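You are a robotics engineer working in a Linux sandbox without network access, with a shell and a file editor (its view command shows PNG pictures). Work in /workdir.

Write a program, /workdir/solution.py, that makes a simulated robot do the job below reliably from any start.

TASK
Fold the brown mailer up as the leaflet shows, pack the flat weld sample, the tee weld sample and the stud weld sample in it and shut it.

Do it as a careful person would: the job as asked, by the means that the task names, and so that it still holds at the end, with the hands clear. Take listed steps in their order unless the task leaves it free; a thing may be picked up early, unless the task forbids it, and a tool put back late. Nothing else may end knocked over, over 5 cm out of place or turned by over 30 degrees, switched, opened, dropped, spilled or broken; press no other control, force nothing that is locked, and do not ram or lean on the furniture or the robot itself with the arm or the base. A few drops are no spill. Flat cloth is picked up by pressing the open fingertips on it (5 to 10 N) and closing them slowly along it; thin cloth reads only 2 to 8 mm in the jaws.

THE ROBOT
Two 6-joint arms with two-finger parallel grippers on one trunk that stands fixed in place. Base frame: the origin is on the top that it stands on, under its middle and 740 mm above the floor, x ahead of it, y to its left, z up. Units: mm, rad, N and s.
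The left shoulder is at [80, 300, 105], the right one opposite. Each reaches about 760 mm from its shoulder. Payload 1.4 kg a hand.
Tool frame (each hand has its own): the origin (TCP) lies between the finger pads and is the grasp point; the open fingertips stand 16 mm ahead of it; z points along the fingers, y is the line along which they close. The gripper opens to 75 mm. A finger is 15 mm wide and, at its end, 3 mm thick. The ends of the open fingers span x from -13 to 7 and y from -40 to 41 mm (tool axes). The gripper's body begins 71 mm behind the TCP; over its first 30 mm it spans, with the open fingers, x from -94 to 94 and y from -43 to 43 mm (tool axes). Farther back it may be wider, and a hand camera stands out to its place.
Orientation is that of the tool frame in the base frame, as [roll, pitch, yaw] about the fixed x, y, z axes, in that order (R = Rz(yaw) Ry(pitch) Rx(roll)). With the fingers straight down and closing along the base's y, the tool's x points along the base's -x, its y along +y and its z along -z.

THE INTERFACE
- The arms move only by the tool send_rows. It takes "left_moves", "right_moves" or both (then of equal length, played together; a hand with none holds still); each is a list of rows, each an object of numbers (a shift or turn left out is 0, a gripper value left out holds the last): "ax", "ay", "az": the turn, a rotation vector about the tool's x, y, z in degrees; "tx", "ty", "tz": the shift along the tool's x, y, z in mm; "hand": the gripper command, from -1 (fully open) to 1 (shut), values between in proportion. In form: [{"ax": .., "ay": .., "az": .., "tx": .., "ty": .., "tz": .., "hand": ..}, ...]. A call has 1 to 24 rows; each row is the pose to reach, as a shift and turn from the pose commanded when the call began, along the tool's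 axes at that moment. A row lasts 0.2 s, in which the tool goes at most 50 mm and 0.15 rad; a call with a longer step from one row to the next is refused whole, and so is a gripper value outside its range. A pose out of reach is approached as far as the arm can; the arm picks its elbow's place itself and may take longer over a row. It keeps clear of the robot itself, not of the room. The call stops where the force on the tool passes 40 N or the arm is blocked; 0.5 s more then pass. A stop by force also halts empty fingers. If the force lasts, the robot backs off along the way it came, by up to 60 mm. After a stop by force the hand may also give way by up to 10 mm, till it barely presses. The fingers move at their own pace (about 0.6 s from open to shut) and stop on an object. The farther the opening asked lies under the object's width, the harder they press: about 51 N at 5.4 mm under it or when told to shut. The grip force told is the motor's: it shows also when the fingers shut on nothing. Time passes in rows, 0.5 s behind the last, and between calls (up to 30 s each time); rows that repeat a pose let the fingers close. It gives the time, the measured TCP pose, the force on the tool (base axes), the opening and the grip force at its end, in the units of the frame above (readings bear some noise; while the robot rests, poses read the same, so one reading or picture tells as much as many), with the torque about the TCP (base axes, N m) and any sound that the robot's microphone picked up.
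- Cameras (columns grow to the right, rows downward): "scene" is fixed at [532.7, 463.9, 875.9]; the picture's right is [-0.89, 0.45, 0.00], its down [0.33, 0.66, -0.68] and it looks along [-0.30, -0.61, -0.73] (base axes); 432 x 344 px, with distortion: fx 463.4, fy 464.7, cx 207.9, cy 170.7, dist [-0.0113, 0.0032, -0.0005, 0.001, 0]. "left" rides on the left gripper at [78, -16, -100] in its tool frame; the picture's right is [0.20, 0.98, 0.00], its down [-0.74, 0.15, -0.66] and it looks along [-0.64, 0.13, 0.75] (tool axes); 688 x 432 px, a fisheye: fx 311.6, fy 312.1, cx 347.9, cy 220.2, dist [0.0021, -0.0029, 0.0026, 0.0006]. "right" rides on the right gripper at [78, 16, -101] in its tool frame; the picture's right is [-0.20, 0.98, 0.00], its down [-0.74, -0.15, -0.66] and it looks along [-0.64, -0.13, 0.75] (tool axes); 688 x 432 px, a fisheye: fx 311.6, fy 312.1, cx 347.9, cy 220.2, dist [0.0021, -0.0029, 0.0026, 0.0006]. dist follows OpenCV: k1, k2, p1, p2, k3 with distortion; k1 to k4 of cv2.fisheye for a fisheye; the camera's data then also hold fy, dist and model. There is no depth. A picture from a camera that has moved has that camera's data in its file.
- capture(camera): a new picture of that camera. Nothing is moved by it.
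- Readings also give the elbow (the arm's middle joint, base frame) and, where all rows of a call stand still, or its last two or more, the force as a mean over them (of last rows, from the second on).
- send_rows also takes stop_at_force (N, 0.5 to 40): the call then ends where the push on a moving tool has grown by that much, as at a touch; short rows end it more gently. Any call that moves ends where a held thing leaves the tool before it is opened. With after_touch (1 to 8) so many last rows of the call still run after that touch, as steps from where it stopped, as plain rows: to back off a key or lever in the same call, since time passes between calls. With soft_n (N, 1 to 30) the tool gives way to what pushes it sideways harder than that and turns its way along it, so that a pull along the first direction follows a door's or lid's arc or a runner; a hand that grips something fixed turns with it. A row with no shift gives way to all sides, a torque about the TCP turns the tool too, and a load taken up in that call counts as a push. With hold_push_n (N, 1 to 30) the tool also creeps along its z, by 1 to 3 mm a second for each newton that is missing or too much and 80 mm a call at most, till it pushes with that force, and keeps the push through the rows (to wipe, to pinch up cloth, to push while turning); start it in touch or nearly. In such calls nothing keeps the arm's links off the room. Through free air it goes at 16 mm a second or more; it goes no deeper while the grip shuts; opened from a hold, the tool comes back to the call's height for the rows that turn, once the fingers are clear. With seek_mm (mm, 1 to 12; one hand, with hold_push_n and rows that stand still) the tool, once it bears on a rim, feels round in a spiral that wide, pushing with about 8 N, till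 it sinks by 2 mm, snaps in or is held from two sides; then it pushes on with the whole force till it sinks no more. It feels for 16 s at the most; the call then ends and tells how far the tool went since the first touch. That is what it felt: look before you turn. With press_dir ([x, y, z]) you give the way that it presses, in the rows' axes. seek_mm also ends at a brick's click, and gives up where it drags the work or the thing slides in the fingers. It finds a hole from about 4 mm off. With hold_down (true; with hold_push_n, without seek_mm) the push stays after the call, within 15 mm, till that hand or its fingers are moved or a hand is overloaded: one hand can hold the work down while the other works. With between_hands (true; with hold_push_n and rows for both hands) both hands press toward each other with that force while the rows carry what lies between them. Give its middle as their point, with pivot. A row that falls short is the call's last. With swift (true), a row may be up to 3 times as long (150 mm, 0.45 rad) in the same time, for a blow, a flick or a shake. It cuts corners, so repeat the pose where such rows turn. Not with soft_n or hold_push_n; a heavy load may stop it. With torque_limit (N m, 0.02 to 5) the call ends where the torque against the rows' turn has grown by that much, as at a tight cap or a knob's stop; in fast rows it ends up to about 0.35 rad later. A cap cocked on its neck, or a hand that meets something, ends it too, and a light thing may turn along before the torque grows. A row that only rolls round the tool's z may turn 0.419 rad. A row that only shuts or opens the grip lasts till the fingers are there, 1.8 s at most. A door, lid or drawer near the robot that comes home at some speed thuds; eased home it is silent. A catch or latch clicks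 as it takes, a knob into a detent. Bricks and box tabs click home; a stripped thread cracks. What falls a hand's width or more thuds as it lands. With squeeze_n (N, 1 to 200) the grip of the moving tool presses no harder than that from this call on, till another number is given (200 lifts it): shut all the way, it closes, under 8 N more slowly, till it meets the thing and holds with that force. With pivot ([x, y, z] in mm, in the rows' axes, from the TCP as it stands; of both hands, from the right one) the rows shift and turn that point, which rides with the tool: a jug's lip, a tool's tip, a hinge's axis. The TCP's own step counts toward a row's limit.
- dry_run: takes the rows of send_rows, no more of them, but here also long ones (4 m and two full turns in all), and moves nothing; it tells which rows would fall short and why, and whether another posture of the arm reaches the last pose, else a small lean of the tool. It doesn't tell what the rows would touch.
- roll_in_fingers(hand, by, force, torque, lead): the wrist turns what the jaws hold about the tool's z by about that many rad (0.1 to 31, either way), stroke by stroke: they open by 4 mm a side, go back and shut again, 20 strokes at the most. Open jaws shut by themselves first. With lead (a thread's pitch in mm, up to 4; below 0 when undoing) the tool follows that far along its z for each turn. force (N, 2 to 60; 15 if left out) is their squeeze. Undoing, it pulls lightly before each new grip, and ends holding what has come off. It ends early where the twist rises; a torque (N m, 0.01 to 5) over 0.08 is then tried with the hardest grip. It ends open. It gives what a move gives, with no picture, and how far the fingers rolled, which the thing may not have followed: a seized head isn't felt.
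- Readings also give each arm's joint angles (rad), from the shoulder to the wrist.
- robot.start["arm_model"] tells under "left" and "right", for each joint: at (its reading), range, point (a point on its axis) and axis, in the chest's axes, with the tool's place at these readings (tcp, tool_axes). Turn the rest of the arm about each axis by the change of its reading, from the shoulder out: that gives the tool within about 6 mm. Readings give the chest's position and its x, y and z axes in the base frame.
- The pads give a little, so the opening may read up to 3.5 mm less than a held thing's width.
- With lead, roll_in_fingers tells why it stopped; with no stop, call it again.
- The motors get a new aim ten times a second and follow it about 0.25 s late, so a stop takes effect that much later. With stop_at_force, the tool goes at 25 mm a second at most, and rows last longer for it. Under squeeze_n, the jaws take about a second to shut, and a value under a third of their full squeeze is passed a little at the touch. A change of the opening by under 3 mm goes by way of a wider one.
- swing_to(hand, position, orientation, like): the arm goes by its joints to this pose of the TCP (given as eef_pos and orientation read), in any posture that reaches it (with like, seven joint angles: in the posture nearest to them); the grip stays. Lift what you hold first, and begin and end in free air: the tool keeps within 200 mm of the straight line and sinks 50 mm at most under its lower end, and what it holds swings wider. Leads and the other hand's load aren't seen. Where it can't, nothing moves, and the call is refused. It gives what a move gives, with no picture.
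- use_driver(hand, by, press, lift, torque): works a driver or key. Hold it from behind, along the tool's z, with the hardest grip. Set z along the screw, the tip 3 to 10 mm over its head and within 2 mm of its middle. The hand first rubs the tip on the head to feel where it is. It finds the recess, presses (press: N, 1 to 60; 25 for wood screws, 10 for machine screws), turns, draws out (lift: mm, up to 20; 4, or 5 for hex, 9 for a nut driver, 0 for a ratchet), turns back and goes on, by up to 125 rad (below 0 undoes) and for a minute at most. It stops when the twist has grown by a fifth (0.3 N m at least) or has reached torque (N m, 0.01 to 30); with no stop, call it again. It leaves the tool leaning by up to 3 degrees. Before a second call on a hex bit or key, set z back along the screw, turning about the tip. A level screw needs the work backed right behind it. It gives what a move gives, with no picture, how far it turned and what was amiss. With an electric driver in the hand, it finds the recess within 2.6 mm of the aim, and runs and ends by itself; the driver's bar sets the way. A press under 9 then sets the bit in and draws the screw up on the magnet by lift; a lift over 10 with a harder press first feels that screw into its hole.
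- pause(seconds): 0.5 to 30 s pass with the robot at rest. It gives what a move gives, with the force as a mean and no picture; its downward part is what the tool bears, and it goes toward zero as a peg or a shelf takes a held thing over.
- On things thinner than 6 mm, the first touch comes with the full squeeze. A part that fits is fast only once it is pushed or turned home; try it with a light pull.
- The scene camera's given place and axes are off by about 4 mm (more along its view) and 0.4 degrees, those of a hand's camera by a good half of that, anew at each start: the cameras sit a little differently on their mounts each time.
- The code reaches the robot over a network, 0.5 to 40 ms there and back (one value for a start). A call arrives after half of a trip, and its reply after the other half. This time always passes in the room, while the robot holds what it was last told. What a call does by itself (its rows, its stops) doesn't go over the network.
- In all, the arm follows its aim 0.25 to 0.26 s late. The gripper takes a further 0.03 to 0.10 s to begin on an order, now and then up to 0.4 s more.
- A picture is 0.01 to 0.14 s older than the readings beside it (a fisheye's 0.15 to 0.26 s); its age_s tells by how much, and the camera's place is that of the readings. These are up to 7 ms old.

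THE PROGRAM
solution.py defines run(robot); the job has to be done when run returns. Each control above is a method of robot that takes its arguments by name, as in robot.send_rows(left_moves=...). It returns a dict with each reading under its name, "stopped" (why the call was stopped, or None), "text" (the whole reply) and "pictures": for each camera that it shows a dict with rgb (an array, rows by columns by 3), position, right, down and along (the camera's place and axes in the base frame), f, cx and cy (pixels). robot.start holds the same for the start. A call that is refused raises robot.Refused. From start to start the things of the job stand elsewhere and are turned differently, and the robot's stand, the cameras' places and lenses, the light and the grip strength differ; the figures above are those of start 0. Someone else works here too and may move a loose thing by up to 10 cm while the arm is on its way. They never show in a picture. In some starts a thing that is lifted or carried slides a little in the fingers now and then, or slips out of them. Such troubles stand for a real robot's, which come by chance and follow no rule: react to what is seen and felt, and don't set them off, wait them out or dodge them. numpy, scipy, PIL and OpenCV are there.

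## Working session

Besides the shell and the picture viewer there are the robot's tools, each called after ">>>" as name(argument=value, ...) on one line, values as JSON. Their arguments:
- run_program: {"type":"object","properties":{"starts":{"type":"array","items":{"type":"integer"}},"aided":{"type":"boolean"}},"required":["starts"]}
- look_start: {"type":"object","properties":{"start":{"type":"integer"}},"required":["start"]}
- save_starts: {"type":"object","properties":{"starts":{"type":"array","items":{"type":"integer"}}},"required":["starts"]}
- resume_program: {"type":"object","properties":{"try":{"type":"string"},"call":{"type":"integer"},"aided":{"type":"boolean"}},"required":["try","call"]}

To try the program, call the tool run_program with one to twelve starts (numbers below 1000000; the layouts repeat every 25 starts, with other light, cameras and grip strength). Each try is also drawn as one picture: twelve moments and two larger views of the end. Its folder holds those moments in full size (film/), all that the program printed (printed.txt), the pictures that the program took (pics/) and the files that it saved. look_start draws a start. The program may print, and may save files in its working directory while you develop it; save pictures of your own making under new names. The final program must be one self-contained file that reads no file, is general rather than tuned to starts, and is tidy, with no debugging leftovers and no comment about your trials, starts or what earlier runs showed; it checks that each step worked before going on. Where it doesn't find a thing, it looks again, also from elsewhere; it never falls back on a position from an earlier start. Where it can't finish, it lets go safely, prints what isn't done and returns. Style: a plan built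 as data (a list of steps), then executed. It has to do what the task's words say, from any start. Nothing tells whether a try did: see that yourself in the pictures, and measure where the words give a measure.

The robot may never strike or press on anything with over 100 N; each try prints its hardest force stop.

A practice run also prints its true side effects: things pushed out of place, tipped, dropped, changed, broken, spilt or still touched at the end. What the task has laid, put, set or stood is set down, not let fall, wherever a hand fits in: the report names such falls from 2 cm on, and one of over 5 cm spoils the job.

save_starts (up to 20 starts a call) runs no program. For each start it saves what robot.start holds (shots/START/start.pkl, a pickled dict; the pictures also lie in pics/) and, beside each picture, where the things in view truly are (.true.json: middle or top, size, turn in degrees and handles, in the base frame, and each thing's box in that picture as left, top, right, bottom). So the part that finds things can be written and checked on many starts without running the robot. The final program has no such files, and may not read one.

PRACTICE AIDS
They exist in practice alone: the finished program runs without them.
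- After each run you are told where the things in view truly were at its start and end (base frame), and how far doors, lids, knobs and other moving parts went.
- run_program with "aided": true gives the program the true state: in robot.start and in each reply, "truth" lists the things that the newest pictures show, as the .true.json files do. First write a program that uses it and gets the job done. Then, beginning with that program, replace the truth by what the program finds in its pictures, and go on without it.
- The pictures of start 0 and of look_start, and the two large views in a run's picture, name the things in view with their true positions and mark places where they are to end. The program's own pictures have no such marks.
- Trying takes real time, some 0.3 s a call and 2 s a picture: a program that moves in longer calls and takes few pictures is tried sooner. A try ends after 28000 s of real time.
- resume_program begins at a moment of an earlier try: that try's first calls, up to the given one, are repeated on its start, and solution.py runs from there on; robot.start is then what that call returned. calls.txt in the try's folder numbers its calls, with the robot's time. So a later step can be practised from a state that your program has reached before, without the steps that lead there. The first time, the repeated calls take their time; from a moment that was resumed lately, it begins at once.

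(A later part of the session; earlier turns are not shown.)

```bash
cd /workdir && cat src/d_rig.py
```

```text
# ---------------------------------------------------------------- moving

ROW_MM, ROW_DEGREES = 42, 7.5
GIVE = 0.12  # mm / N, of the links and pads
NO_PUSH = np.zeros(3)
OVER = 90  # mm, the height at which the fingertips pass over the work


def other(hand):
    return HANDS[hand == "left"]


class Rig:
    """Moves the fingertips to poses in the base frame."""

    def __init__(self, robot):
        self.robot = robot
        self.arms = {hand: Arm(robot.start, hand) for hand in HANDS}
        self.push = dict.fromkeys(HANDS, NO_PUSH)
        self.sounds = []
        self.mailer = Mailer()
        self.random = np.random.default_rng(0)

    def take(self, reply):
        for arm in self.arms.values():
            arm.read(reply)
        self.sounds += re.findall(r"\w+", str(reply.get("heard", "")))
        return reply

    def spheres(self):
        return np.vstack([POLE] + [arm.spheres() for arm in self.arms.values()])

    def send(self, hand, frames, widths=None, **options):
        """Plays tool frames, one a row, with one opening or one for each. Gives why that ended early, or None."""
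        arm = self.arms[hand]
        rows = []
        for before, frame, width in zip([arm.commanded] + frames, frames, np.broadcast_to(widths, len(frames))):
            mm, degrees = apart(before, frame)
            n = int(max(mm / 48, degrees / 8.3)) + 1
            rows += [(between(before, frame, (i + 1) / n), width) for i in range(n)]
        for first in range(0, len(rows), 24):
            moves = []
            for frame, width in rows[first:first + 24]:
                step = inverse(arm.commanded) @ frame
                values = np.r_[step[:3, 3], np.degrees(turn_of(step[:3, :3]))]
                moves.append(dict(zip(("tx", "ty", "tz", "ax", "ay", "az"), values.tolist())))
                if width is not None:
                    moves[-1]["hand"] = float(1 - np.clip(width, 0, 75) / 37.5)
            reply = self.take(self.robot.send_rows(**{hand + "_moves": moves}, **options))
            arm.commanded = frame
            stop = reply["stopped"] or next((str(value) for key, value in reply.items() if "reach" in key), None)
            if reply["stopped"]:
                self.resume(other(hand))
            if stop and "left the tool" in stop and not len(arm.load):
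                arm.commanded = arm.tcp
                done = first + int(re.search(r"row (\d+)", stop).group(1)) - 1
                return self.send(hand, *map(list, zip(*rows[done:])), **options)
            if stop:
                arm.commanded, arm.goal, arm.trim, self.push[hand] = arm.tcp, arm.tip(), np.zeros(6), NO_PUSH
                return stop
        return None

    def resume(self, hand):
        """A stop also ends the other hand's push, so that is taken up again."""
        arm, push = self.arms[hand], self.push[hand]
        arm.commanded, self.push[hand] = arm.tcp, NO_PUSH
        if push.any():
            self.move(hand, [arm.goal], push=push)

    def command(self, hand, tip, push, near):
        """The joint command for the fingertips to be at a pose and push with a force."""
        arm = self.arms[hand]
        q, miss = arm.nearest(shift(*(GIVE * push)) @ tip, near)
        if miss > 15:
            raise Trouble("a pose is out of the %s arm's reach" % hand)
        return arm.within(q + arm.trim + arm.lean_for(q, tip[:3, 3], push))

    def move(self, hand, tips, widths=None, push=NO_PUSH, mm=30, degrees=6, rest=0, **options):
        """Goes in straight lines through poses; the push is reached at the first of them."""
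        arm = self.arms[hand]
        rows, q, push = [], arm.joints, np.asarray(push, float)
        for tip, width in zip(tips, np.broadcast_to(widths, len(tips))):
            distance, angle = apart(arm.goal, tip)
            n = int(max(distance / mm, angle / degrees, np.linalg.norm(push - self.push[hand]) / 7)) + 1
            for part in np.arange(1, n + 1) / n:
                q = self.command(hand, between(arm.goal, tip, part), self.push[hand] * (1 - part) + push * part, q)
                rows.append((arm.chain(q)[0], width))
            arm.goal, self.push[hand] = tip, push
        return self.send(hand, *map(list, zip(*rows, *rows[-1:] * rest)), **options)

    def grip(self, hand, width, squeeze=200):
        """Works the jaws where the hand stands. Gives the opening."""
        arm = self.arms[hand]
        self.send(hand, [arm.commanded] * 2, width, squeeze_n=squeeze)
        return arm.width

    def settle(self, hand, mm=2):
        """Leads the command until the soft joints have the fingertips at their goal."""
        arm = self.arms[hand]
        for _ in range(3):
            error = arm.nearest(arm.goal, arm.joints)[0] - arm.joints
            if max(apart(arm.tip(), arm.tip(arm.joints + error))) < mm:
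                break
            arm.trim = np.clip(arm.trim + 0.75 * error, -0.08, 0.08)
            self.move(hand, [arm.goal], push=self.push[hand], rest=1)

    def rise(self, hand, height, width=None):
        """Straight up till the fingertips have that height."""
        arm = self.arms[hand]
        if self.push[hand].any():
            self.move(hand, [shift(z=8) @ arm.goal])
        arm.trim = np.zeros(6)
        if arm.goal[2, 3] < height - 8:
            self.move(hand, [shift(z=height - arm.goal[2, 3]) @ arm.goal], width)

    def margin(self, hand, q, width, others=POLE, touched=()):
        """The room left in a posture: to other things, the arm's own root, the table, the stand's rear and the mailer."""
        spheres = self.arms[hand].spheres(q, width)
        return min(clearance(spheres, others), clearance(spheres[:-13], spheres[-5:]) - 15,
                   10 + min(z - radius for _, _, z, radius in spheres[:-1] if radius > 14),
                   80 + min(x - radius + 0.35 * z for x, _, z, radius in spheres[:-2]),
                   *self.mailer.distances(spheres, touched).values())

    def route(self, hand, last, over, width):
        """Joint angles, one set a row, on a clear way to a posture that keeps the fingertips above a height."""
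        arm = self.arms[hand]
        first = arm.solve(arm.commanded, arm.joints)[0]
        others = np.vstack([POLE, self.arms[other(hand)].spheres()])
        floor = min(over, arm.tip(first)[2, 3], arm.tip(last)[2, 3])

        ends = [(q, self.margin(hand, q, width, others) - 2) for q in (first, last)]

        def margin(q):
            wanted = min(22, *(room + 30 * np.abs(q - end)[:3].max() for end, room in ends))
            return min(self.margin(hand, q, width, others), arm.tip(q)[2, 3] - floor + 35) - wanted

        def rows(a, b):
            tips = [arm.tip(q) for q in np.linspace(a, b, 5)]
            mm, degrees = 4 * np.max(list(map(apart, tips, tips[1:])), 0)
            return list(np.linspace(a, b, int(max(mm / ROW_MM, degrees / ROW_DEGREES)) + 2)[1:])

        if all(margin(q) > 0 for q in rows(first, last)):
            return rows(first, last)
        along = np.linspace(first, last, 5)
        vias = [arm.nearest(shift(*(unit(arm.tip(q)[:3, 3] * (1, 1, 0) - arm.foot) * out + up * UP))
                            @ arm.tip(q), q)[0] for q in along for out, up in ((-120, 30), (-60, 30), (0, 60), (80, 40))]
        vias += list(arm.within(np.repeat(along, 20, 0) + self.random.normal(0, (0.25, 0.3, 0.35, 0.3, 0.3, 0.3), (100, 6))))
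        for enough in (0, -8, -16):
            nodes = np.array([first, last] + [q for q in vias if margin(q) > enough + 3])
            lengths = np.linalg.norm((nodes[:, None] - nodes) * (1, 1, 1, 0.5, 0.5, 0.3), axis=2) ** 1.2 + 0.1
            clear = set()
            for _ in range(150):
                before, way = dijkstra(lengths, indices=1, return_predecessors=True)[1], [0]
                while before[way[-1]] >= 0:
                    way.append(before[way[-1]])
                if way[-1] != 1:
                    break
                for a, b in zip(way, way[1:]):
                    if (a, b) not in clear and not all(margin(q) > enough for q in rows(nodes[a], nodes[b])):
                        lengths[a, b] = lengths[b, a] = 0
                        break
                    clear.add((a, b))
                else:
                    return [q for a, b in zip(way, way[1:]) for q in rows(nodes[a], nodes[b])]
        raise Trouble("there is no clear way for the %s hand" % hand)

    def travel(self, hand, tip, width=None, over=OVER, push=NO_PUSH):
        """Goes by the joints to a pose, with the fingertips kept above the work on the way."""
        arm = self.arms[hand]
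        for extra in (0, 30, 60):
            self.rise(hand, over + extra)
            arm.trim, self.push[hand] = np.zeros(6), NO_PUSH
            last = arm.nearest(shift(z=max(0, over - tip[2, 3])) @ tip, arm.readings_for(tip)[0])[0]
            way = self.route(hand, last, over + extra, max(arm.width, width or 0))
            arm.goal = arm.tip(last)
            stop = self.send(hand, [arm.chain(q)[0] for q in way], width, squeeze_n=200)
            if not stop or apart(arm.tip(), arm.tip(last))[0] < 25:
                break
        else:
            raise Trouble("the %s hand was stopped on its way: %s" % (hand, stop))
        if apart(arm.goal, tip)[0] > 1 or push.any():
            self.move(hand, [tip], push=push)

    def make_way(self, hand, tips, swept=POLE[:0]):
        """Swings the other arm aside, as far as these poses and further swept spheres need it."""
        arm, idle = self.arms[hand], self.arms[other(hand)]
        needed = [arm.within(arm.readings_for(tip)[0]) for tip in tips]
        needed += [arm.joints + (needed[0] - arm.joints) * part for part in (0.33, 0.67)]
        taken = np.vstack([arm.spheres(q, 75) for q in needed] + [swept])
        if clearance(idle.spheres()[:-5], taken) > 70 or self.push[idle.name].any():
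            return
        for aside in (idle.aside(degrees) for degrees in range(5, 90, 16)):
            if clearance(idle.spheres(idle.readings_for(aside)[0])[:-5], taken) > 80:
                break
        self.travel(idle.name, aside, over=130)

    def wait(self, seconds):
        self.take(self.robot.pause(seconds=seconds))

    def room(self, hand, tips, touched=HINGES, width=20):
        """How well an arm can take these poses: the least margin of its joints (rad / 100) and to obstacles (mm)."""
        arm, least, before = self.arms[hand], np.inf, None
        fixed = np.vstack([POLE, [(*self.arms[other(hand)].points[0][:2], z, 72) for z in (50, 110, 170)]])
        for tip in tips:
            q, room = arm.readings_for(tip)
            if room < -0.3 or before is not None and np.abs(q - before).max() > 2.6:
                return -99
            least, before = min(least, 100 * room + 4, self.margin(hand, q, width, fixed, touched)), q
        return least

    def choose(self, ways, hands=HANDS, touched=HINGES, width=20):
        """From ways, which map keys to poses, the better ones first: a hand, a key and the hand's way round."""
        tried = []
        for key, tips in ways.items():
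            tried += [(self.room(hand, [tip @ flip for tip in tips], touched, width), hand, key, flip)
                      for hand in hands for flip in (np.eye(4), HALF_TURN)]
            room, *best = max(tried, key=lambda option: option[0])
            if room > 12:
                break
        if room < -8:
            raise Trouble("neither arm has room for this step")
        return best
```

```bash
cd /workdir && for s in 0 1 5 7 12 17; do echo "=== $s"; awk '/ 13 fold the second front/{f=1} / 15 fold the other/{f=0} f' runs/062_start$s/log.txt | sed 's/  */ /g' | awk '/roll_in/{n=0; r=1; print "--"} r&&/ w(4[0-9]|5[0-9])\./&&!/top|inner/{next} r{print} /heard/{r=0}' | sed -E 's/ (be|fe|wing)[+-]=[-0-9]+//g; s/back ear.:[^ ]* //' | cut -c1-95 | grep -E "top|inner|heard|w[89]\.|^--"; done | head -150
```

```text
=== 0
--
-- 469 roll_in
474 l -70,-7,49 e 0,0,-1 F -3,2,0 w55.9/0 outer-=89 top-=52 inner-=45 
475 l -65,-1,30 e 0,3,2 F -2,-4,1 w56.3/0 top-=64 inner-=55 
476 l -67,0,22 e 0,4,2 F -1,-2,-1 w48.4/0 top-=72 inner-=63 
481 r 90,25,32 e -1,-1,-2 F 1,-4,19 w2.2/50 M266,-25,-127 inner-=107 
482 l -85,2,13 e 1,-1,0 F -2,-6,0 w9.2/5 
482 l -85,2,13 e 1,-1,0 F -2,-6,0 w9.2/5 
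483 l -85,2,13 e 1,-1,0 F -2,-6,1 w8.6/50 
485 l -84,2,11 e -1,-1,0 F -1,-1,20 w8.6/51 
486 l -84,2,11 e -1,-7,-6 F -1,0,7 w9.2/5 top-=74 
487 l -85,-6,5 e 1,1,1 F -2,-6,0 w9.2/4 
488 l -82,2,13 e 0,-8,-4 F 0,6,0 w14.3/0 inner-=105 
493 l -86,3,13 e 2,-1,0 F -3,-7,0 w9.5/5 
494 l -86,2,13 e 2,0,0 F -2,-8,-1 w8.6/50 
496 l -83,3,11 e -1,-1,-1 F -2,-10,18 w8.6/49 
497 l -83,3,11 e -1,-5,-6 F 0,3,9 w9.5/4 
498 l -84,-2,5 e 1,1,1 F -1,-4,3 w9.2/5 
504 l -85,1,13 e 1,3,1 F -3,-6,0 w9.2/11 top-=77 inner-=103 
505 l -85,1,13 e 1,3,0 F -3,-8,1 w8.6/50 
507 l -84,4,11 e -2,-2,-1 F -1,-3,21 w8.6/50 
508 l -84,4,11 e -1,-7,-7 F -1,-5,10 w9.2/7 
509 l -85,-3,4 e 0,1,1 F 0,-4,6 w9.2/7 
514 look l s140 d -2,2,0 top+:-3/1 inner+:46/42 
 [('heard', 'click')]
--
-- 576 roll_in
583 r 69,-7,49 e 0,-1,1 F 7,5,0 w56.1/0 outer+=90 top+=55 inner+=36 
584 r 64,0,30 e 1,0,4 F 3,-2,3 w55.9/0 top+=70 inner+=48 
585 r 66,1,22 e 2,1,1 F 3,-2,0 w45.8/1 outer+=88 top+=79 inner+=58 
586 r 66,1,22 e 1,1,1 F 3,-5,2 w48.0/1 top+=77 
587 r 84,1,13 e -1,2,3 F 3,-8,6 w9.2/9 outer+=90 top+=72 inner+=108 
588 r 84,1,13 e -1,2,3 F 3,-5,7 w8.6/50 
590 r 83,2,14 e 0,-1,-1 F 3,-3,17 w8.6/51 
591 r 83,2,14 e 0,-12,-9 F 1,2,4 w8.8/22 top+=74 inner+=106 
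592 r 83,-10,5 e 0,1,1 F 1,0,-3 w8.8/22 
 [('heard', 'click')]
=== 1
--
-- 523 roll_in
529 l -70,-5,49 e 0,1,1 F -4,5,0 w56.0/0 outer-=90 top-=51 inner-=42 
530 l -65,1,30 e -1,3,4 F -2,-2,2 w58.0/4 top-=65 inner-=54 
531 l -67,2,22 e 0,3,4 F -2,-6,-1 w48.0/1 top-=72 inner-=61 
536 r 93,25,32 e -3,-2,-3 F 0,-4,19 w2.2/59 M265,-18,-125 top-=75 inner-=105 
538 l -85,5,13 e 2,2,-1 F -3,0,1 w8.4/59 
540 l -82,4,10 e 1,-1,-2 F -10,-6,19 w8.8/59 top-=77 
541 l -83,6,10 e 1,-5,-6 F -6,-5,13 w9.2/25 
542 l -82,-1,5 e 0,2,1 F -13,-10,5 w9.8/29 inner-=102 
547 l -86,4,13 e 4,-2,0 F -4,-7,0 w9.6/7 M265,-20,-125 
548 l -86,4,13 e 4,-2,0 F -2,-1,0 w8.6/57 
550 l -83,1,11 e 0,-1,0 F -1,-1,14 w8.6/56 
551 l -83,1,11 e 0,-9,-6 F -1,3,6 w8.8/32 
552 l -83,-7,5 e 0,1,1 F -3,8,0 w8.8/32 
553 l -84,3,13 e 2,-4,-2 F 0,-3,-3 w14.0/0 inner-=101 
556 l -86,4,13 e 4,1,0 F -3,-4,0 w9.2/15 top-=79 
557 l -86,4,13 e 4,1,1 F -2,-7,0 w8.6/59 
559 l -83,5,11 e 0,-2,-1 F 0,-2,20 w8.6/58 
560 l -83,5,11 e 0,-7,-6 F -3,-3,9 w8.8/31 
561 l -82,-3,5 e 0,1,1 F 0,4,7 w8.8/31 
566 look l s165 d -1,2,1 top+:-3/1 inner+:42/38 
 [('heard', 'click')]
--
-- 631 roll_in
638 r 71,-7,49 e 0,0,0 F 3,0,0 w56.4/1 outer+=88 top+=51 inner+=46 
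639 r 66,0,30 e 0,2,2 F 2,-5,2 w56.0/0 outer+=90 top+=64 inner+=57 
640 r 68,1,22 e 1,2,1 F 3,1,1 w46.4/1 outer+=86 top+=71 inner+=67 
645 l -87,-6,21 e 4,0,-2 F 0,-1,18 w8.6/59 outer+=90 top+=74 inner+=106 
646 r 85,1,13 e -2,1,2 F 0,4,0 w9.6/2 
646 r 85,1,13 e -2,1,2 F 0,4,0 w9.6/2 
647 r 85,1,13 e -2,1,2 F 2,5,1 w8.4/56 
649 r 84,2,13 e 1,-2,0 F 1,3,13 w8.4/56 
650 r 84,2,13 e 1,-15,-8 F 1,-5,5 w9.2/8 
651 r 84,-12,5 e 0,1,1 F 2,2,-7 w9.2/7 
652 r 83,1,13 e 0,-7,-2 F 0,3,0 w14.4/0 inner+=104 
656 r 85,1,13 e -2,0,0 F 3,1,0 w9.2/4 
657 r 85,1,13 e -2,0,0 F 3,-8,1 w8.4/59 
659 r 83,1,11 e 1,-2,0 F 0,-1,17 w8.4/59 
660 r 84,1,11 e 0,-7,-6 F 3,-5,6 w8.8/27 
661 r 84,-6,5 e 0,1,1 F 1,-5,0 w8.8/26 
665 l -86,-7,21 e 3,0,-2 F -5,-1,16 w8.6/58 top+=76 
666 r 86,1,13 e -2,3,1 F 1,5,1 w9.2/6 
666 r 86,1,13 e -2,3,1 F 1,5,1 w9.2/6 
667 r 86,1,13 e -1,3,1 F 0,5,1 w8.4/58 
669 r 85,3,12 e 1,-1,0 F -1,-2,21 w8.4/59 
670 r 85,3,12 e 0,-9,-7 F 0,-1,9 w9.2/8 
671 r 84,-5,5 e 0,1,1 F 0,-3,1 w9.2/7 
676 look r s196 d -1,-1,-1 top+:79/76 top-:88/94 inner-:92/87 
 [('heard', 'click')]
=== 5
--
-- 452 roll_in
457 l -68,-6,49 e -2,0,-1 F -5,3,1 w56.4/0 outer-=88 top-=52 inner-=47 
458 l -63,1,30 e -2,1,0 F -4,2,2 w56.2/0 outer-=90 top-=65 inner-=58 
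459 l -65,3,22 e -2,2,0 F -2,-5,1 w48.2/1 M267,-17,-127 top-=72 inner-=64 
463 l -84,6,13 e 1,0,0 F -3,-4,0 w9.4/5 M265,-18,-126 top-=74 inner-=106 
464 l -84,6,13 e 1,0,0 F -2,3,2 w8.4/53 
466 l -82,5,10 e -1,-2,0 F -2,-4,19 w8.4/52 
467 l -82,5,10 e -1,-2,0 F -1,-3,18 w8.4/53 
470 l -83,3,10 e 1,-2,-1 F -3,-2,0 w8.6/31 
470 l -83,3,10 e 1,-2,-1 F -3,-2,0 w8.6/31 
473 l -84,6,13 e 1,-2,-1 F -3,-7,1 w9.4/6 
474 l -84,6,13 e 1,-2,-1 F -1,2,3 w8.6/52 
476 l -83,4,10 e 0,-2,0 F -1,-4,17 w8.4/52 
477 l -83,4,10 e 0,-1,0 F -2,-4,18 w8.4/51 
478 l -83,3,10 e 0,2,2 F -4,-9,1 w8.4/51 
479 l -81,5,13 e 0,-1,-1 F 0,3,0 w14.6/0 inner-=104 
482 r 91,28,32 e -4,-3,-2 F 3,2,20 w2.2/53 top-=77 
483 l -84,7,13 e 1,-3,-1 F -2,-1,2 w9.4/5 
483 l -84,7,13 e 1,-3,-1 F -2,-1,2 w9.4/5 
484 l -84,6,13 e 1,-2,-1 F -3,-2,2 w8.6/52 
486 l -83,4,10 e 0,-2,-1 F -3,-3,21 w8.4/52 
487 l -83,4,10 e 0,-2,-1 F -2,-4,21 w8.4/52 
488 l -83,2,9 e 0,2,2 F -4,-9,6 w8.4/53 
493 look l s106 d 0,1,0 top+:-3/1 inner+:45/42 back=91
 [('heard', 'click')]
--
-- 559 roll_in
566 r 69,-6,49 e 1,1,0 F 6,4,0 w56.4/0 outer+=90 top+=53 inner+=42 
567 r 64,-1,30 e 1,3,2 F 0,-3,1 w59.0/0 outer+=88 top+=66 inner+=54 
568 r 66,1,22 e 1,4,2 F 4,-3,4 w48.0/1 outer+=90 top+=74 inner+=60 
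573 l -87,-3,21 e 4,-1,0 F 0,0,20 w8.6/52 inner+=107 
574 r 84,3,13 e 0,3,2 F 1,0,0 w9.4/6 
574 r 84,3,13 e 0,3,2 F 1,0,0 w9.4/6 
575 r 84,3,13 e 0,2,2 F 2,-1,1 w8.4/52 
577 r 83,5,13 e 0,-3,-1 F 2,4,13 w8.4/52 
578 r 84,5,13 e 0,-13,-7 F 3,-3,5 w8.9/24 
579 r 84,-8,6 e 0,1,2 F 3,-3,-6 w8.9/24 
580 r 80,3,13 e 3,-10,-3 F -1,0,-4 w13.9/0 inner+=105 
585 r 85,1,13 e -1,0,-1 F 4,-5,1 w9.4/5 
586 r 85,1,13 e -1,0,-1 F 4,-6,-1 w8.4/52 
588 r 83,1,10 e 0,-2,-1 F 1,-3,22 w8.4/52 
589 r 83,1,10 e -1,-5,-5 F 4,-5,10 w9.4/8 
590 r 83,-5,5 e 0,1,1 F 2,1,6 w9.4/8 
596 r 85,1,13 e -2,3,1 F 4,-4,-1 w9.4/6 top+=77 
597 r 85,1,13 e -2,3,1 F 3,-1,0 w8.4/53 inner+=103 
599 r 83,3,12 e 1,-2,-1 F 0,-1,20 w8.4/52 
600 r 83,3,12 e 1,-2,-1 F -1,-2,20 w8.4/53 
601 r 83,1,11 e 1,2,2 F 1,-7,4 w8.4/52 
606 look r s203 d -1,-1,-1 top-:88/94 inner-:92/87 
 [('heard', 'click')]
=== 7
--
-- 446 roll_in
453 l -70,-6,49 e -2,0,-2 F -2,2,0 w56.0/1 outer-=84 top-=60 inner-=44 
454 l -64,0,30 e -1,1,0 F -1,-6,2 w56.0/0 top-=72 inner-=53 
455 l -66,1,22 e 0,0,1 F -2,-6,1 w47.9/0 outer-=90 top-=78 inner-=58 
457 r 93,25,32 e -5,-2,-2 F 5,-1,19 w2.2/57 M263,-18,-124 top-=76 inner-=104 
458 l -85,3,13 e 1,0,1 F -1,-8,5 w9.5/6 
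458 l -85,3,13 e 1,0,1 F -1,-8,5 w9.5/6 
```

```bash
cd /workdir && awk '/ 13 fold the second front/{f=1} f' runs/062_start9/log.txt | sed 's/  */ /g' | sed -E 's/ (wing)[+-]=[-0-9]+//g; s/top\+:[^ ]* //; s/inner\+:[^ ]* //' | cut -c1-130 | sed -n 12,100p
```

```text
462 r 92,29,32 e 0,-3,-1 F 4,-8,23 w2.2/54 be+=78 
466 look l s183 d -1,0,0 top-:-2/1 inner-:42/38 
469 l -188,-11,18 e 2,0,2 F 1,-7,6 w30.5/6 inner-=44 
470 l -154,-11,39 e 0,4,0 F 0,0,-1 w2.4/37 M267,-19,-129 outer-=3 top-=10 inner-=77 
472 l -105,-11,105 e 1,4,-3 F -2,1,-8 w2.4/37 outer-=78 top-=-3 inner-=9 
474 l -135,-8,89 e 4,0,1 F 1,0,2 w2.4/37 outer-=54 top-=1 inner-=30 
475 l -135,-8,89 e 2,-1,-2 F 0,-1,-1 w49.9/0 outer-=43 
476 l -139,-29,133 e 1,7,0 F 1,-1,-3 w49.9/0 M266,-19,-127 
478 look l s203 d -1,0,0 back ear+:77/80 top-:-2/1 inner-:34/30 
482 l -91,-8,72 e -3,2,-4 F -5,6,1 w0.0/29 outer-=88 
486 l -88,-8,71 e 3,0,2 F -4,5,3 w0.0/29 outer-=90 top-=6 inner-=44 
487 l -87,-8,71 e 4,0,1 F -4,3,6 w0.0/29 top-=11 inner-=52 
488 l -85,-8,71 e 4,-1,0 F -7,5,12 w0.0/29 top-=18 
489 l -83,-8,69 e 5,-1,0 F -7,4,11 w0.0/29 top-=40 inner-=44 
490 l -81,-8,67 e 4,-1,1 F -6,2,11 w0.0/28 top-=52 inner-=36 
491 l -81,-8,65 e 4,-1,2 F -4,-2,10 w0.0/29 top-=66 inner-=31 
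492 wait top-=68
493 l -111,-8,125 e 2,6,3 F 2,-4,-1 w0.0/29 outer-=52 top-=38 
495 look l s81 d -1,0,0 back ear+:76/80 top-:14/38 inner-:42/30 
502 l -85,-9,71 e 0,-2,0 F -6,4,0 w0.0/29 outer-=88 
504 l -87,-9,71 e 3,-1,-1 F -2,3,3 w0.0/29 be+=80 
505 l -86,-9,71 e 4,-1,-2 F -3,5,7 w0.0/29 outer-=90 top-=45 
506 l -84,-9,71 e 4,-2,-3 F -6,5,10 w0.0/29 top-=60 inner-=24 
507 l -82,-9,69 e 3,-2,-2 F -7,4,12 w0.0/28 top-=64 inner-=21 
510 wait top-=67
511 l -109,-9,125 e 0,9,0 F 2,-5,-1 w0.0/29 outer-=52 top-=38 inner-=27 
513 look l s85 d -2,-1,0 back ear+:76/80 top-:13/38 inner-:49/27 
519 l -85,-7,70 e -1,-2,-1 F -7,4,2 w0.0/28 outer-=89 
522 l -86,-7,71 e 2,-2,-3 F -5,2,8 w0.0/28 top-=44 
523 l -84,-7,71 e 1,-3,-3 F -9,1,12 w0.0/29 top-=51 inner-=23 
524 l -81,-7,69 e 1,-3,-3 F -9,0,15 w0.0/29 top-=60 inner-=18 
525 l -80,-7,67 e 0,-3,-1 F -10,-1,17 w0.0/28 top-=64 
527 wait top-=68 inner-=20
528 l -110,-7,125 e 0,9,0 F 1,-4,-2 w0.0/29 outer-=52 top-=38 inner-=30 
530 look l s83 d -2,0,-1 back ear+:76/81 outer-:55/52 top-:11/38 inner-:55/30 
537 l -85,-8,70 e 0,-3,0 F -8,4,1 w0.0/29 outer-=89 inner-=27 
538 l -85,-8,70 e 0,-3,0 F -8,3,2 w0.0/29 
542 l -86,-8,71 e 2,-3,-3 F -7,2,10 w0.0/29 top-=43 
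543 l -84,-8,71 e 2,-4,-3 F -10,2,14 w0.0/29 top-=50 inner-=24 
544 l -81,-8,69 e 1,-4,-2 F -11,-2,16 w0.0/28 top-=60 inner-=18 
545 l -80,-8,67 e 0,-4,-1 F -9,-3,17 w0.0/28 top-=64 
547 wait top-=68 inner-=20
548 l -109,-7,125 e 0,14,2 F 2,-7,-2 w0.0/29 top-=47 inner-=31 
550 look l FAILED s-49 d -2,0,-1 back ear+:76/81 wing-:0/-3 outer-:52/90 top-:44/47 inner-:55/31 
551 l -116,-11,169 e 1,9,1 F 3,-7,-4 w0.0/29 lid=-2 top-=45 
553 look l FAILED s-116 d -2,0,-1 back ear+:76/81 wing-:0/-3 
555 look s s42 d 0,-2,-2 back ear+:76/81 wing-:0/-3 
557 look l FAILED s-368 d 0,-2,-2 back ear+:76/81 wing-:0/-3 
Working at a side: the mailer isn't where it was.
-- 557 roll_in
558 l -126,-1,135 e -1,-5,-2 F -2,6,1 w52.8/0 top-=43 
559 l -126,-1,72 e 1,-5,0 F 0,0,4 w52.8/0 
560 l -126,-1,72 e -1,1,0 F 1,-3,2 w52.8/0 fe+=91 
561 l -69,-3,49 e 0,2,2 F -4,3,2 w56.2/1 top-=45 inner-=48 
562 l -63,4,30 e -1,4,3 F -2,-4,4 w55.9/1 top-=55 inner-=65 
563 l -65,5,22 e -2,4,1 F -3,-4,-1 w46.1/2 top-=64 inner-=74 
564 l -65,5,22 e -1,4,1 F 0,5,1 w48.2/1 inner-=72 
565 l -65,5,22 e -2,4,1 F 0,-1,0 w48.2/1 
566 l -65,5,22 e -1,4,1 F 0,-2,0 w48.2/1 
567 l -83,5,13 e 1,2,1 F -4,-5,0 w9.4/4 M267,-21,-126 top-=70 inner-=110 
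568 l -83,5,13 e 1,2,1 F -4,-2,0 w8.4/54 
570 l -82,7,11 e 0,-3,-1 F -4,0,20 w8.4/54 
571 l -82,7,11 e 0,-9,-7 F -2,1,11 w8.6/30 
572 l -83,-2,4 e 0,1,1 F -2,5,6 w8.6/30 
573 l -81,5,13 e 0,-6,-5 F -2,1,-5 w14.4/1 top-=68 inner-=107 
574 l -66,5,22 e -1,-7,-4 F -1,2,3 w48.5/0 inner-=76 
575 l -66,5,22 e -1,-5,-3 F -1,-1,1 w48.5/0 
576 l -66,5,22 e 0,-4,-3 F -2,-8,-1 w48.5/1 inner-=73 
577 l -66,5,22 e 0,-1,-1 F -1,0,0 w48.5/1 
578 l -83,2,13 e 1,2,1 F -4,-7,0 w9.4/3 inner-=112 
579 l -83,2,13 e 1,2,1 F -3,-7,0 w8.4/54 
581 l -82,5,12 e 0,-2,0 F -1,0,17 w8.4/53 
582 l -82,5,12 e 0,-8,-6 F -2,-4,7 w9.1/8 
583 l -82,-3,5 e 0,1,1 F -4,-7,3 w9.1/8 
584 l -81,2,13 e 1,-1,-1 F 0,5,-1 w14.4/2 inner-=107 
585 l -66,2,22 e 0,5,4 F 0,0,4 w48.5/0 inner-=78 
586 l -66,2,22 e 0,5,2 F -1,0,3 w48.5/0 
587 l -66,2,22 e 0,5,1 F -2,-2,0 w48.5/0 inner-=75 
588 l -66,2,22 e 0,4,1 F -2,5,0 w48.5/0 
590 r 92,21,32 e -1,1,-1 F 2,3,19 w2.2/55 M268,-23,-127 inner-=112 
591 l -84,2,13 e 2,1,1 F -2,-2,4 w9.1/5 
591 l -84,2,13 e 2,1,1 F -2,-2,4 w9.1/5 
592 l -85,3,13 e 1,1,1 F -1,0,4 w8.4/55 
594 l -83,3,11 e 0,-2,-1 F -3,-6,18 w8.4/54 
595 l -83,3,11 e 0,-8,-7 F -3,-4,11 w9.1/8 
596 l -83,-5,4 e 0,1,1 F -4,0,6 w9.1/8 
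597 l -82,3,13 e 1,-6,-5 F 1,5,-3 w14.4/1 inner-=108 
598 l -73,-6,37 e 0,-2,-4 F -2,5,-2 w37.7/0 inner-=80 
599 l -96,-41,86 e 3,3,0 F 2,0,-3 w37.4/0 inner-=78 
```

```bash
cd /workdir && awk '/ 13 fold the second front/{f=1} f' runs/062_start3/log.txt | sed 's/  */ /g' | sed -E 's/ (wing)[+-]=[-0-9]+//g; s/top\+:[^ ]* //; s/inner\+:[^ ]* //' | cut -c1-130 | sed -n 1,60p
```

```text
== 400 13 fold the second front ear t=739
405 look l s201 d 0,1,0 top-:-2/1 
407 l 26,-53,40 e -2,0,2 F -4,-2,3 w2.9/13 M275,8,91 
410 l 24,-50,40 e -1,-1,2 F -5,1,9 w2.5/57 M269,-4,160 
414 look l s251 d -1,-1,-1 top-:-2/1 
419 look r s268 d -1,-1,-1 top-:-2/1 inner-:46/43 
421 r 25,-50,40 e 3,-1,4 F 3,8,1 w2.9/13 M270,-2,160 
424 r 29,-49,40 e -1,-3,3 F -7,-1,7 w2.5/57 M268,-17,-130 
428 look r s327 d 1,0,0 top-:-2/1 
432 look r s276 d 0,1,0 
437 r 86,31,32 e 0,-5,0 F 2,-6,18 w2.1/57 M262,-12,-129 back=89 be+=88 
438 r 91,29,32 e -1,-4,-1 F 5,-7,23 w2.2/58 M264,-14,-129 be+=78 
442 look l s204 d -1,1,0 top-:-2/1 
445 l -188,-11,20 e 2,3,0 F -1,1,8 w28.0/9 inner-=47 
446 l -156,-11,39 e 1,5,-1 F -2,2,-1 w2.4/31 outer-=4 top-=8 inner-=78 
448 l -108,-6,105 e 2,2,-4 F -1,2,-9 w2.4/31 M263,-14,-127 outer-=77 top-=-3 inner-=9 
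450 l -137,-4,89 e 5,0,0 F 3,2,0 w2.4/31 outer-=56 top-=0 inner-=28 
451 l -136,-5,89 e 3,0,0 F 0,1,0 w50.5/0 outer-=43 
454 look l s215 d 0,1,0 top-:-2/0 inner-:34/28 
460 l -92,-8,72 e -1,0,0 F -3,2,0 w0.0/44 outer-=89 
461 l -89,-8,71 e 0,-1,0 F -5,5,4 w0.0/44 be-=90 top-=6 inner-=39 
462 l -88,-8,71 e 1,-2,-1 F -7,2,8 w0.0/44 outer-=90 top-=13 inner-=50 
463 l -86,-8,71 e 2,-2,-2 F -7,4,11 w0.0/44 top-=28 
464 l -84,-8,69 e 3,-2,-2 F -6,-2,10 w0.0/44 top-=52 inner-=33 
465 l -82,-8,67 e 3,-2,-2 F -5,1,8 w0.0/44 top-=75 
466 l -81,-8,65 e 2,-2,-1 F -5,-2,11 w0.0/44 top-=80 
468 l -111,-8,125 e 1,6,0 F 1,-2,-3 w0.0/44 outer-=52 top-=47 
470 look l s-66 d -1,0,0 back ear+:77/80 inner-:35/32 
-- 470 roll_in
471 l -111,-8,135 e 0,2,-2 F 0,0,-3 w0.0/44 
472 l -137,-6,135 e -1,-1,-3 F -3,4,1 w57.2/0 
473 l -137,-6,77 e 2,-6,0 F 0,-1,3 w57.2/0 
474 l -137,-6,77 e -2,1,-1 F 2,-1,0 w57.2/0 
475 l -137,-6,77 e -1,1,-1 F 3,-2,0 w57.2/0 
476 l -70,-5,49 e 0,2,1 F -4,3,0 w56.1/1 outer-=90 top-=55 inner-=39 
477 l -65,0,30 e -1,4,0 F -1,-4,1 w56.0/1 top-=68 inner-=55 
478 l -67,2,22 e -1,4,0 F -2,3,2 w48.2/3 be+=80 top-=74 inner-=62 
479 l -67,2,22 e 0,4,0 F 0,1,-2 w48.0/1 
480 l -67,2,22 e -1,4,1 F -1,-1,-3 w48.0/1 
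481 l -66,3,22 e 0,3,1 F -2,0,-3 w48.0/1 
482 l -85,6,13 e 2,1,1 F -3,-5,1 w9.3/6 M262,-14,-125 fe-=90 top-=70 inner-=110 
483 l -85,6,13 e 1,1,1 F -2,-5,2 w8.5/58 
485 l -84,6,11 e 0,-3,-1 F -3,-6,16 w8.4/57 
486 l -84,6,11 e 0,-11,-7 F 0,-2,11 w8.7/30 
487 l -84,-5,4 e 0,1,1 F -2,-2,1 w8.7/29 
488 l -83,6,13 e -1,-7,-4 F 0,-3,-2 w14.7/0 inner-=108 
489 l -68,4,22 e -2,-6,-2 F 0,-4,2 w47.9/1 outer-=86 top-=57 inner-=83 
490 l -68,4,22 e -1,-5,-3 F -1,-5,2 w47.9/0 
491 l -68,4,22 e -1,-4,-2 F 0,-8,-1 w48.0/1 
492 l -68,4,22 e -1,-2,-1 F -1,2,0 w48.0/0 
493 l -85,6,13 e 2,-1,-1 F -4,-8,1 w9.4/6 outer-=90 top-=66 inner-=114 
494 l -85,6,13 e 2,-1,-1 F -1,-6,1 w8.5/56 
496 l -84,5,10 e 0,-2,-1 F -1,-4,18 w8.5/56 
497 l -84,5,10 e 1,-7,-5 F -2,2,9 w9.0/20 
498 l -83,-3,5 e 0,2,1 F -2,0,2 w8.9/20 top-=68 
499 l -82,5,13 e 1,-1,-3 F -1,-1,-5 w14.2/1 inner-=108 
500 l -68,4,22 e -1,5,3 F 0,1,3 w48.3/0 outer-=85 top-=55 inner-=81 
501 l -68,4,22 e 0,5,3 F -1,0,4 w48.3/0 
502 l -68,4,22 e 0,4,2 F -1,-5,2 w48.3/0 
503 l -68,4,22 e 0,4,2 F -1,-4,0 w48.4/1 
```

```bash
cd /workdir; ls -d runs/05[6-9]* runs/060*; for d in runs/062_*; do echo $d $(stat -c %y $d/log.txt | cut -c12-19); done; sed 's/  */ /g' runs/059*/log.txt | cut -c1-150 | tail -45; grep -n -A42 "^def over_lid" runs/059*/solution.py | head -16;  grep -n -A36 "def lower_lid" runs/059*/solution.py | tail -40
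```

```text
runs/056_start15
runs/057_start15
runs/058_start15
runs/059_start15
runs/060_start0
runs/060_start1
runs/060_start11
runs/060_start12
runs/060_start3
runs/060_start7
runs/062_start0 01:50:42
runs/062_start1 01:56:01
runs/062_start11 01:18:37
runs/062_start12 01:51:16
runs/062_start17 01:51:11
runs/062_start24 01:48:14
runs/062_start3 02:16:07
runs/062_start5 01:54:58
runs/062_start7 01:49:30
runs/062_start9 01:49:10
752 r 23,-53,207 e 0,1,0 F 1,1,-3 w50.5 
754 r 35,73,216 e 2,-2,-1 F 0,2,1 w46.5 
756 look r 91/102 d -2,0,0 
757 r 35,73,216 e 0,0,-1 F 0,2,1 w46.5 
758 r 19,62,156 e -1,-3,2 F 2,7,4 w34.0 tuck=113 
759 r 19,6,134 e 0,0,0 F 0,2,4 w38.0 back=91 lid=20 
760 r 19,-12,104 e -1,0,0 F 2,4,6 w45.2 lid=45 wing+=88 
761 r 19,-16,79 e -1,-3,1 F 2,0,7 w56.8 lid=70 tuck=103 
762 r 19,-16,79 e 0,-3,-1 F 1,-3,6 w56.8 lid=73 
763 r 19,-16,79 e 0,-2,-1 F 3,-6,4 w56.8 
764 r 19,-16,79 e 0,-2,0 F 0,3,5 w56.8 
765 r 19,-28,66 e 2,8,-2 F -1,2,6 w73.9 back=89 lid=91 tuck=88 
766 r 19,-28,66 e 4,6,-6 F -3,2,12 w73.9 lid=94 tuck=86 
768 r 19,-28,74 e 0,7,-2 F 0,0,-3 w73.9 
769 r 19,-28,130 e -1,7,-1 F -2,-1,-2 w73.9 
771 look r 193/232 d 3,1,0 lid:86/94 tuck:78/86 
== 771 ('shut', 'right', '+') t=1353
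774 look s 91/98 d 3,1,0 lid:87/94 tuck:78/86 
1085:def over_lid(mailer, sign, back, lid, tuck, reach):
1086-    """The jaws over the lid's front crease, one fingertip on the tuck flap and one on the lid; and their opening."""
1087-    mailer = mailer.but({"back": back, "lid": lid, "tuck": tuck})
1088-    _, front, z = apply(inverse(mailer.frame) @ mailer.flap("tuck"), (reach, 0, -CARD / 2))
1089-    _, y, top = apply(inverse(mailer.frame) @ mailer.crease("tuck"), (0, 0, -CARD / 2))
1090-    rear = y + max(0, (top - z) * np.tan(np.radians(back + lid - 90))) + np.interp(tuck, (95, 112), (15, 0))
1091-    out = np.array([sign, 0.0, 0.0])
1092-    point = 20 * out + (0, (front + rear) / 2, z + 2.7)
1093-    return mailer.frame @ pose(point, -UP * cosd(30) - out * sind(30), -out), rear - front
1094-
1095-
1096-class Job:
1097-    def __init__(self, robot):
1098-        self.rig = Rig(robot)
1099-        self.eyes = Eyes(self.rig)
1100-        self.eyes.state[PART["place"]] = 300, 0, 0
```

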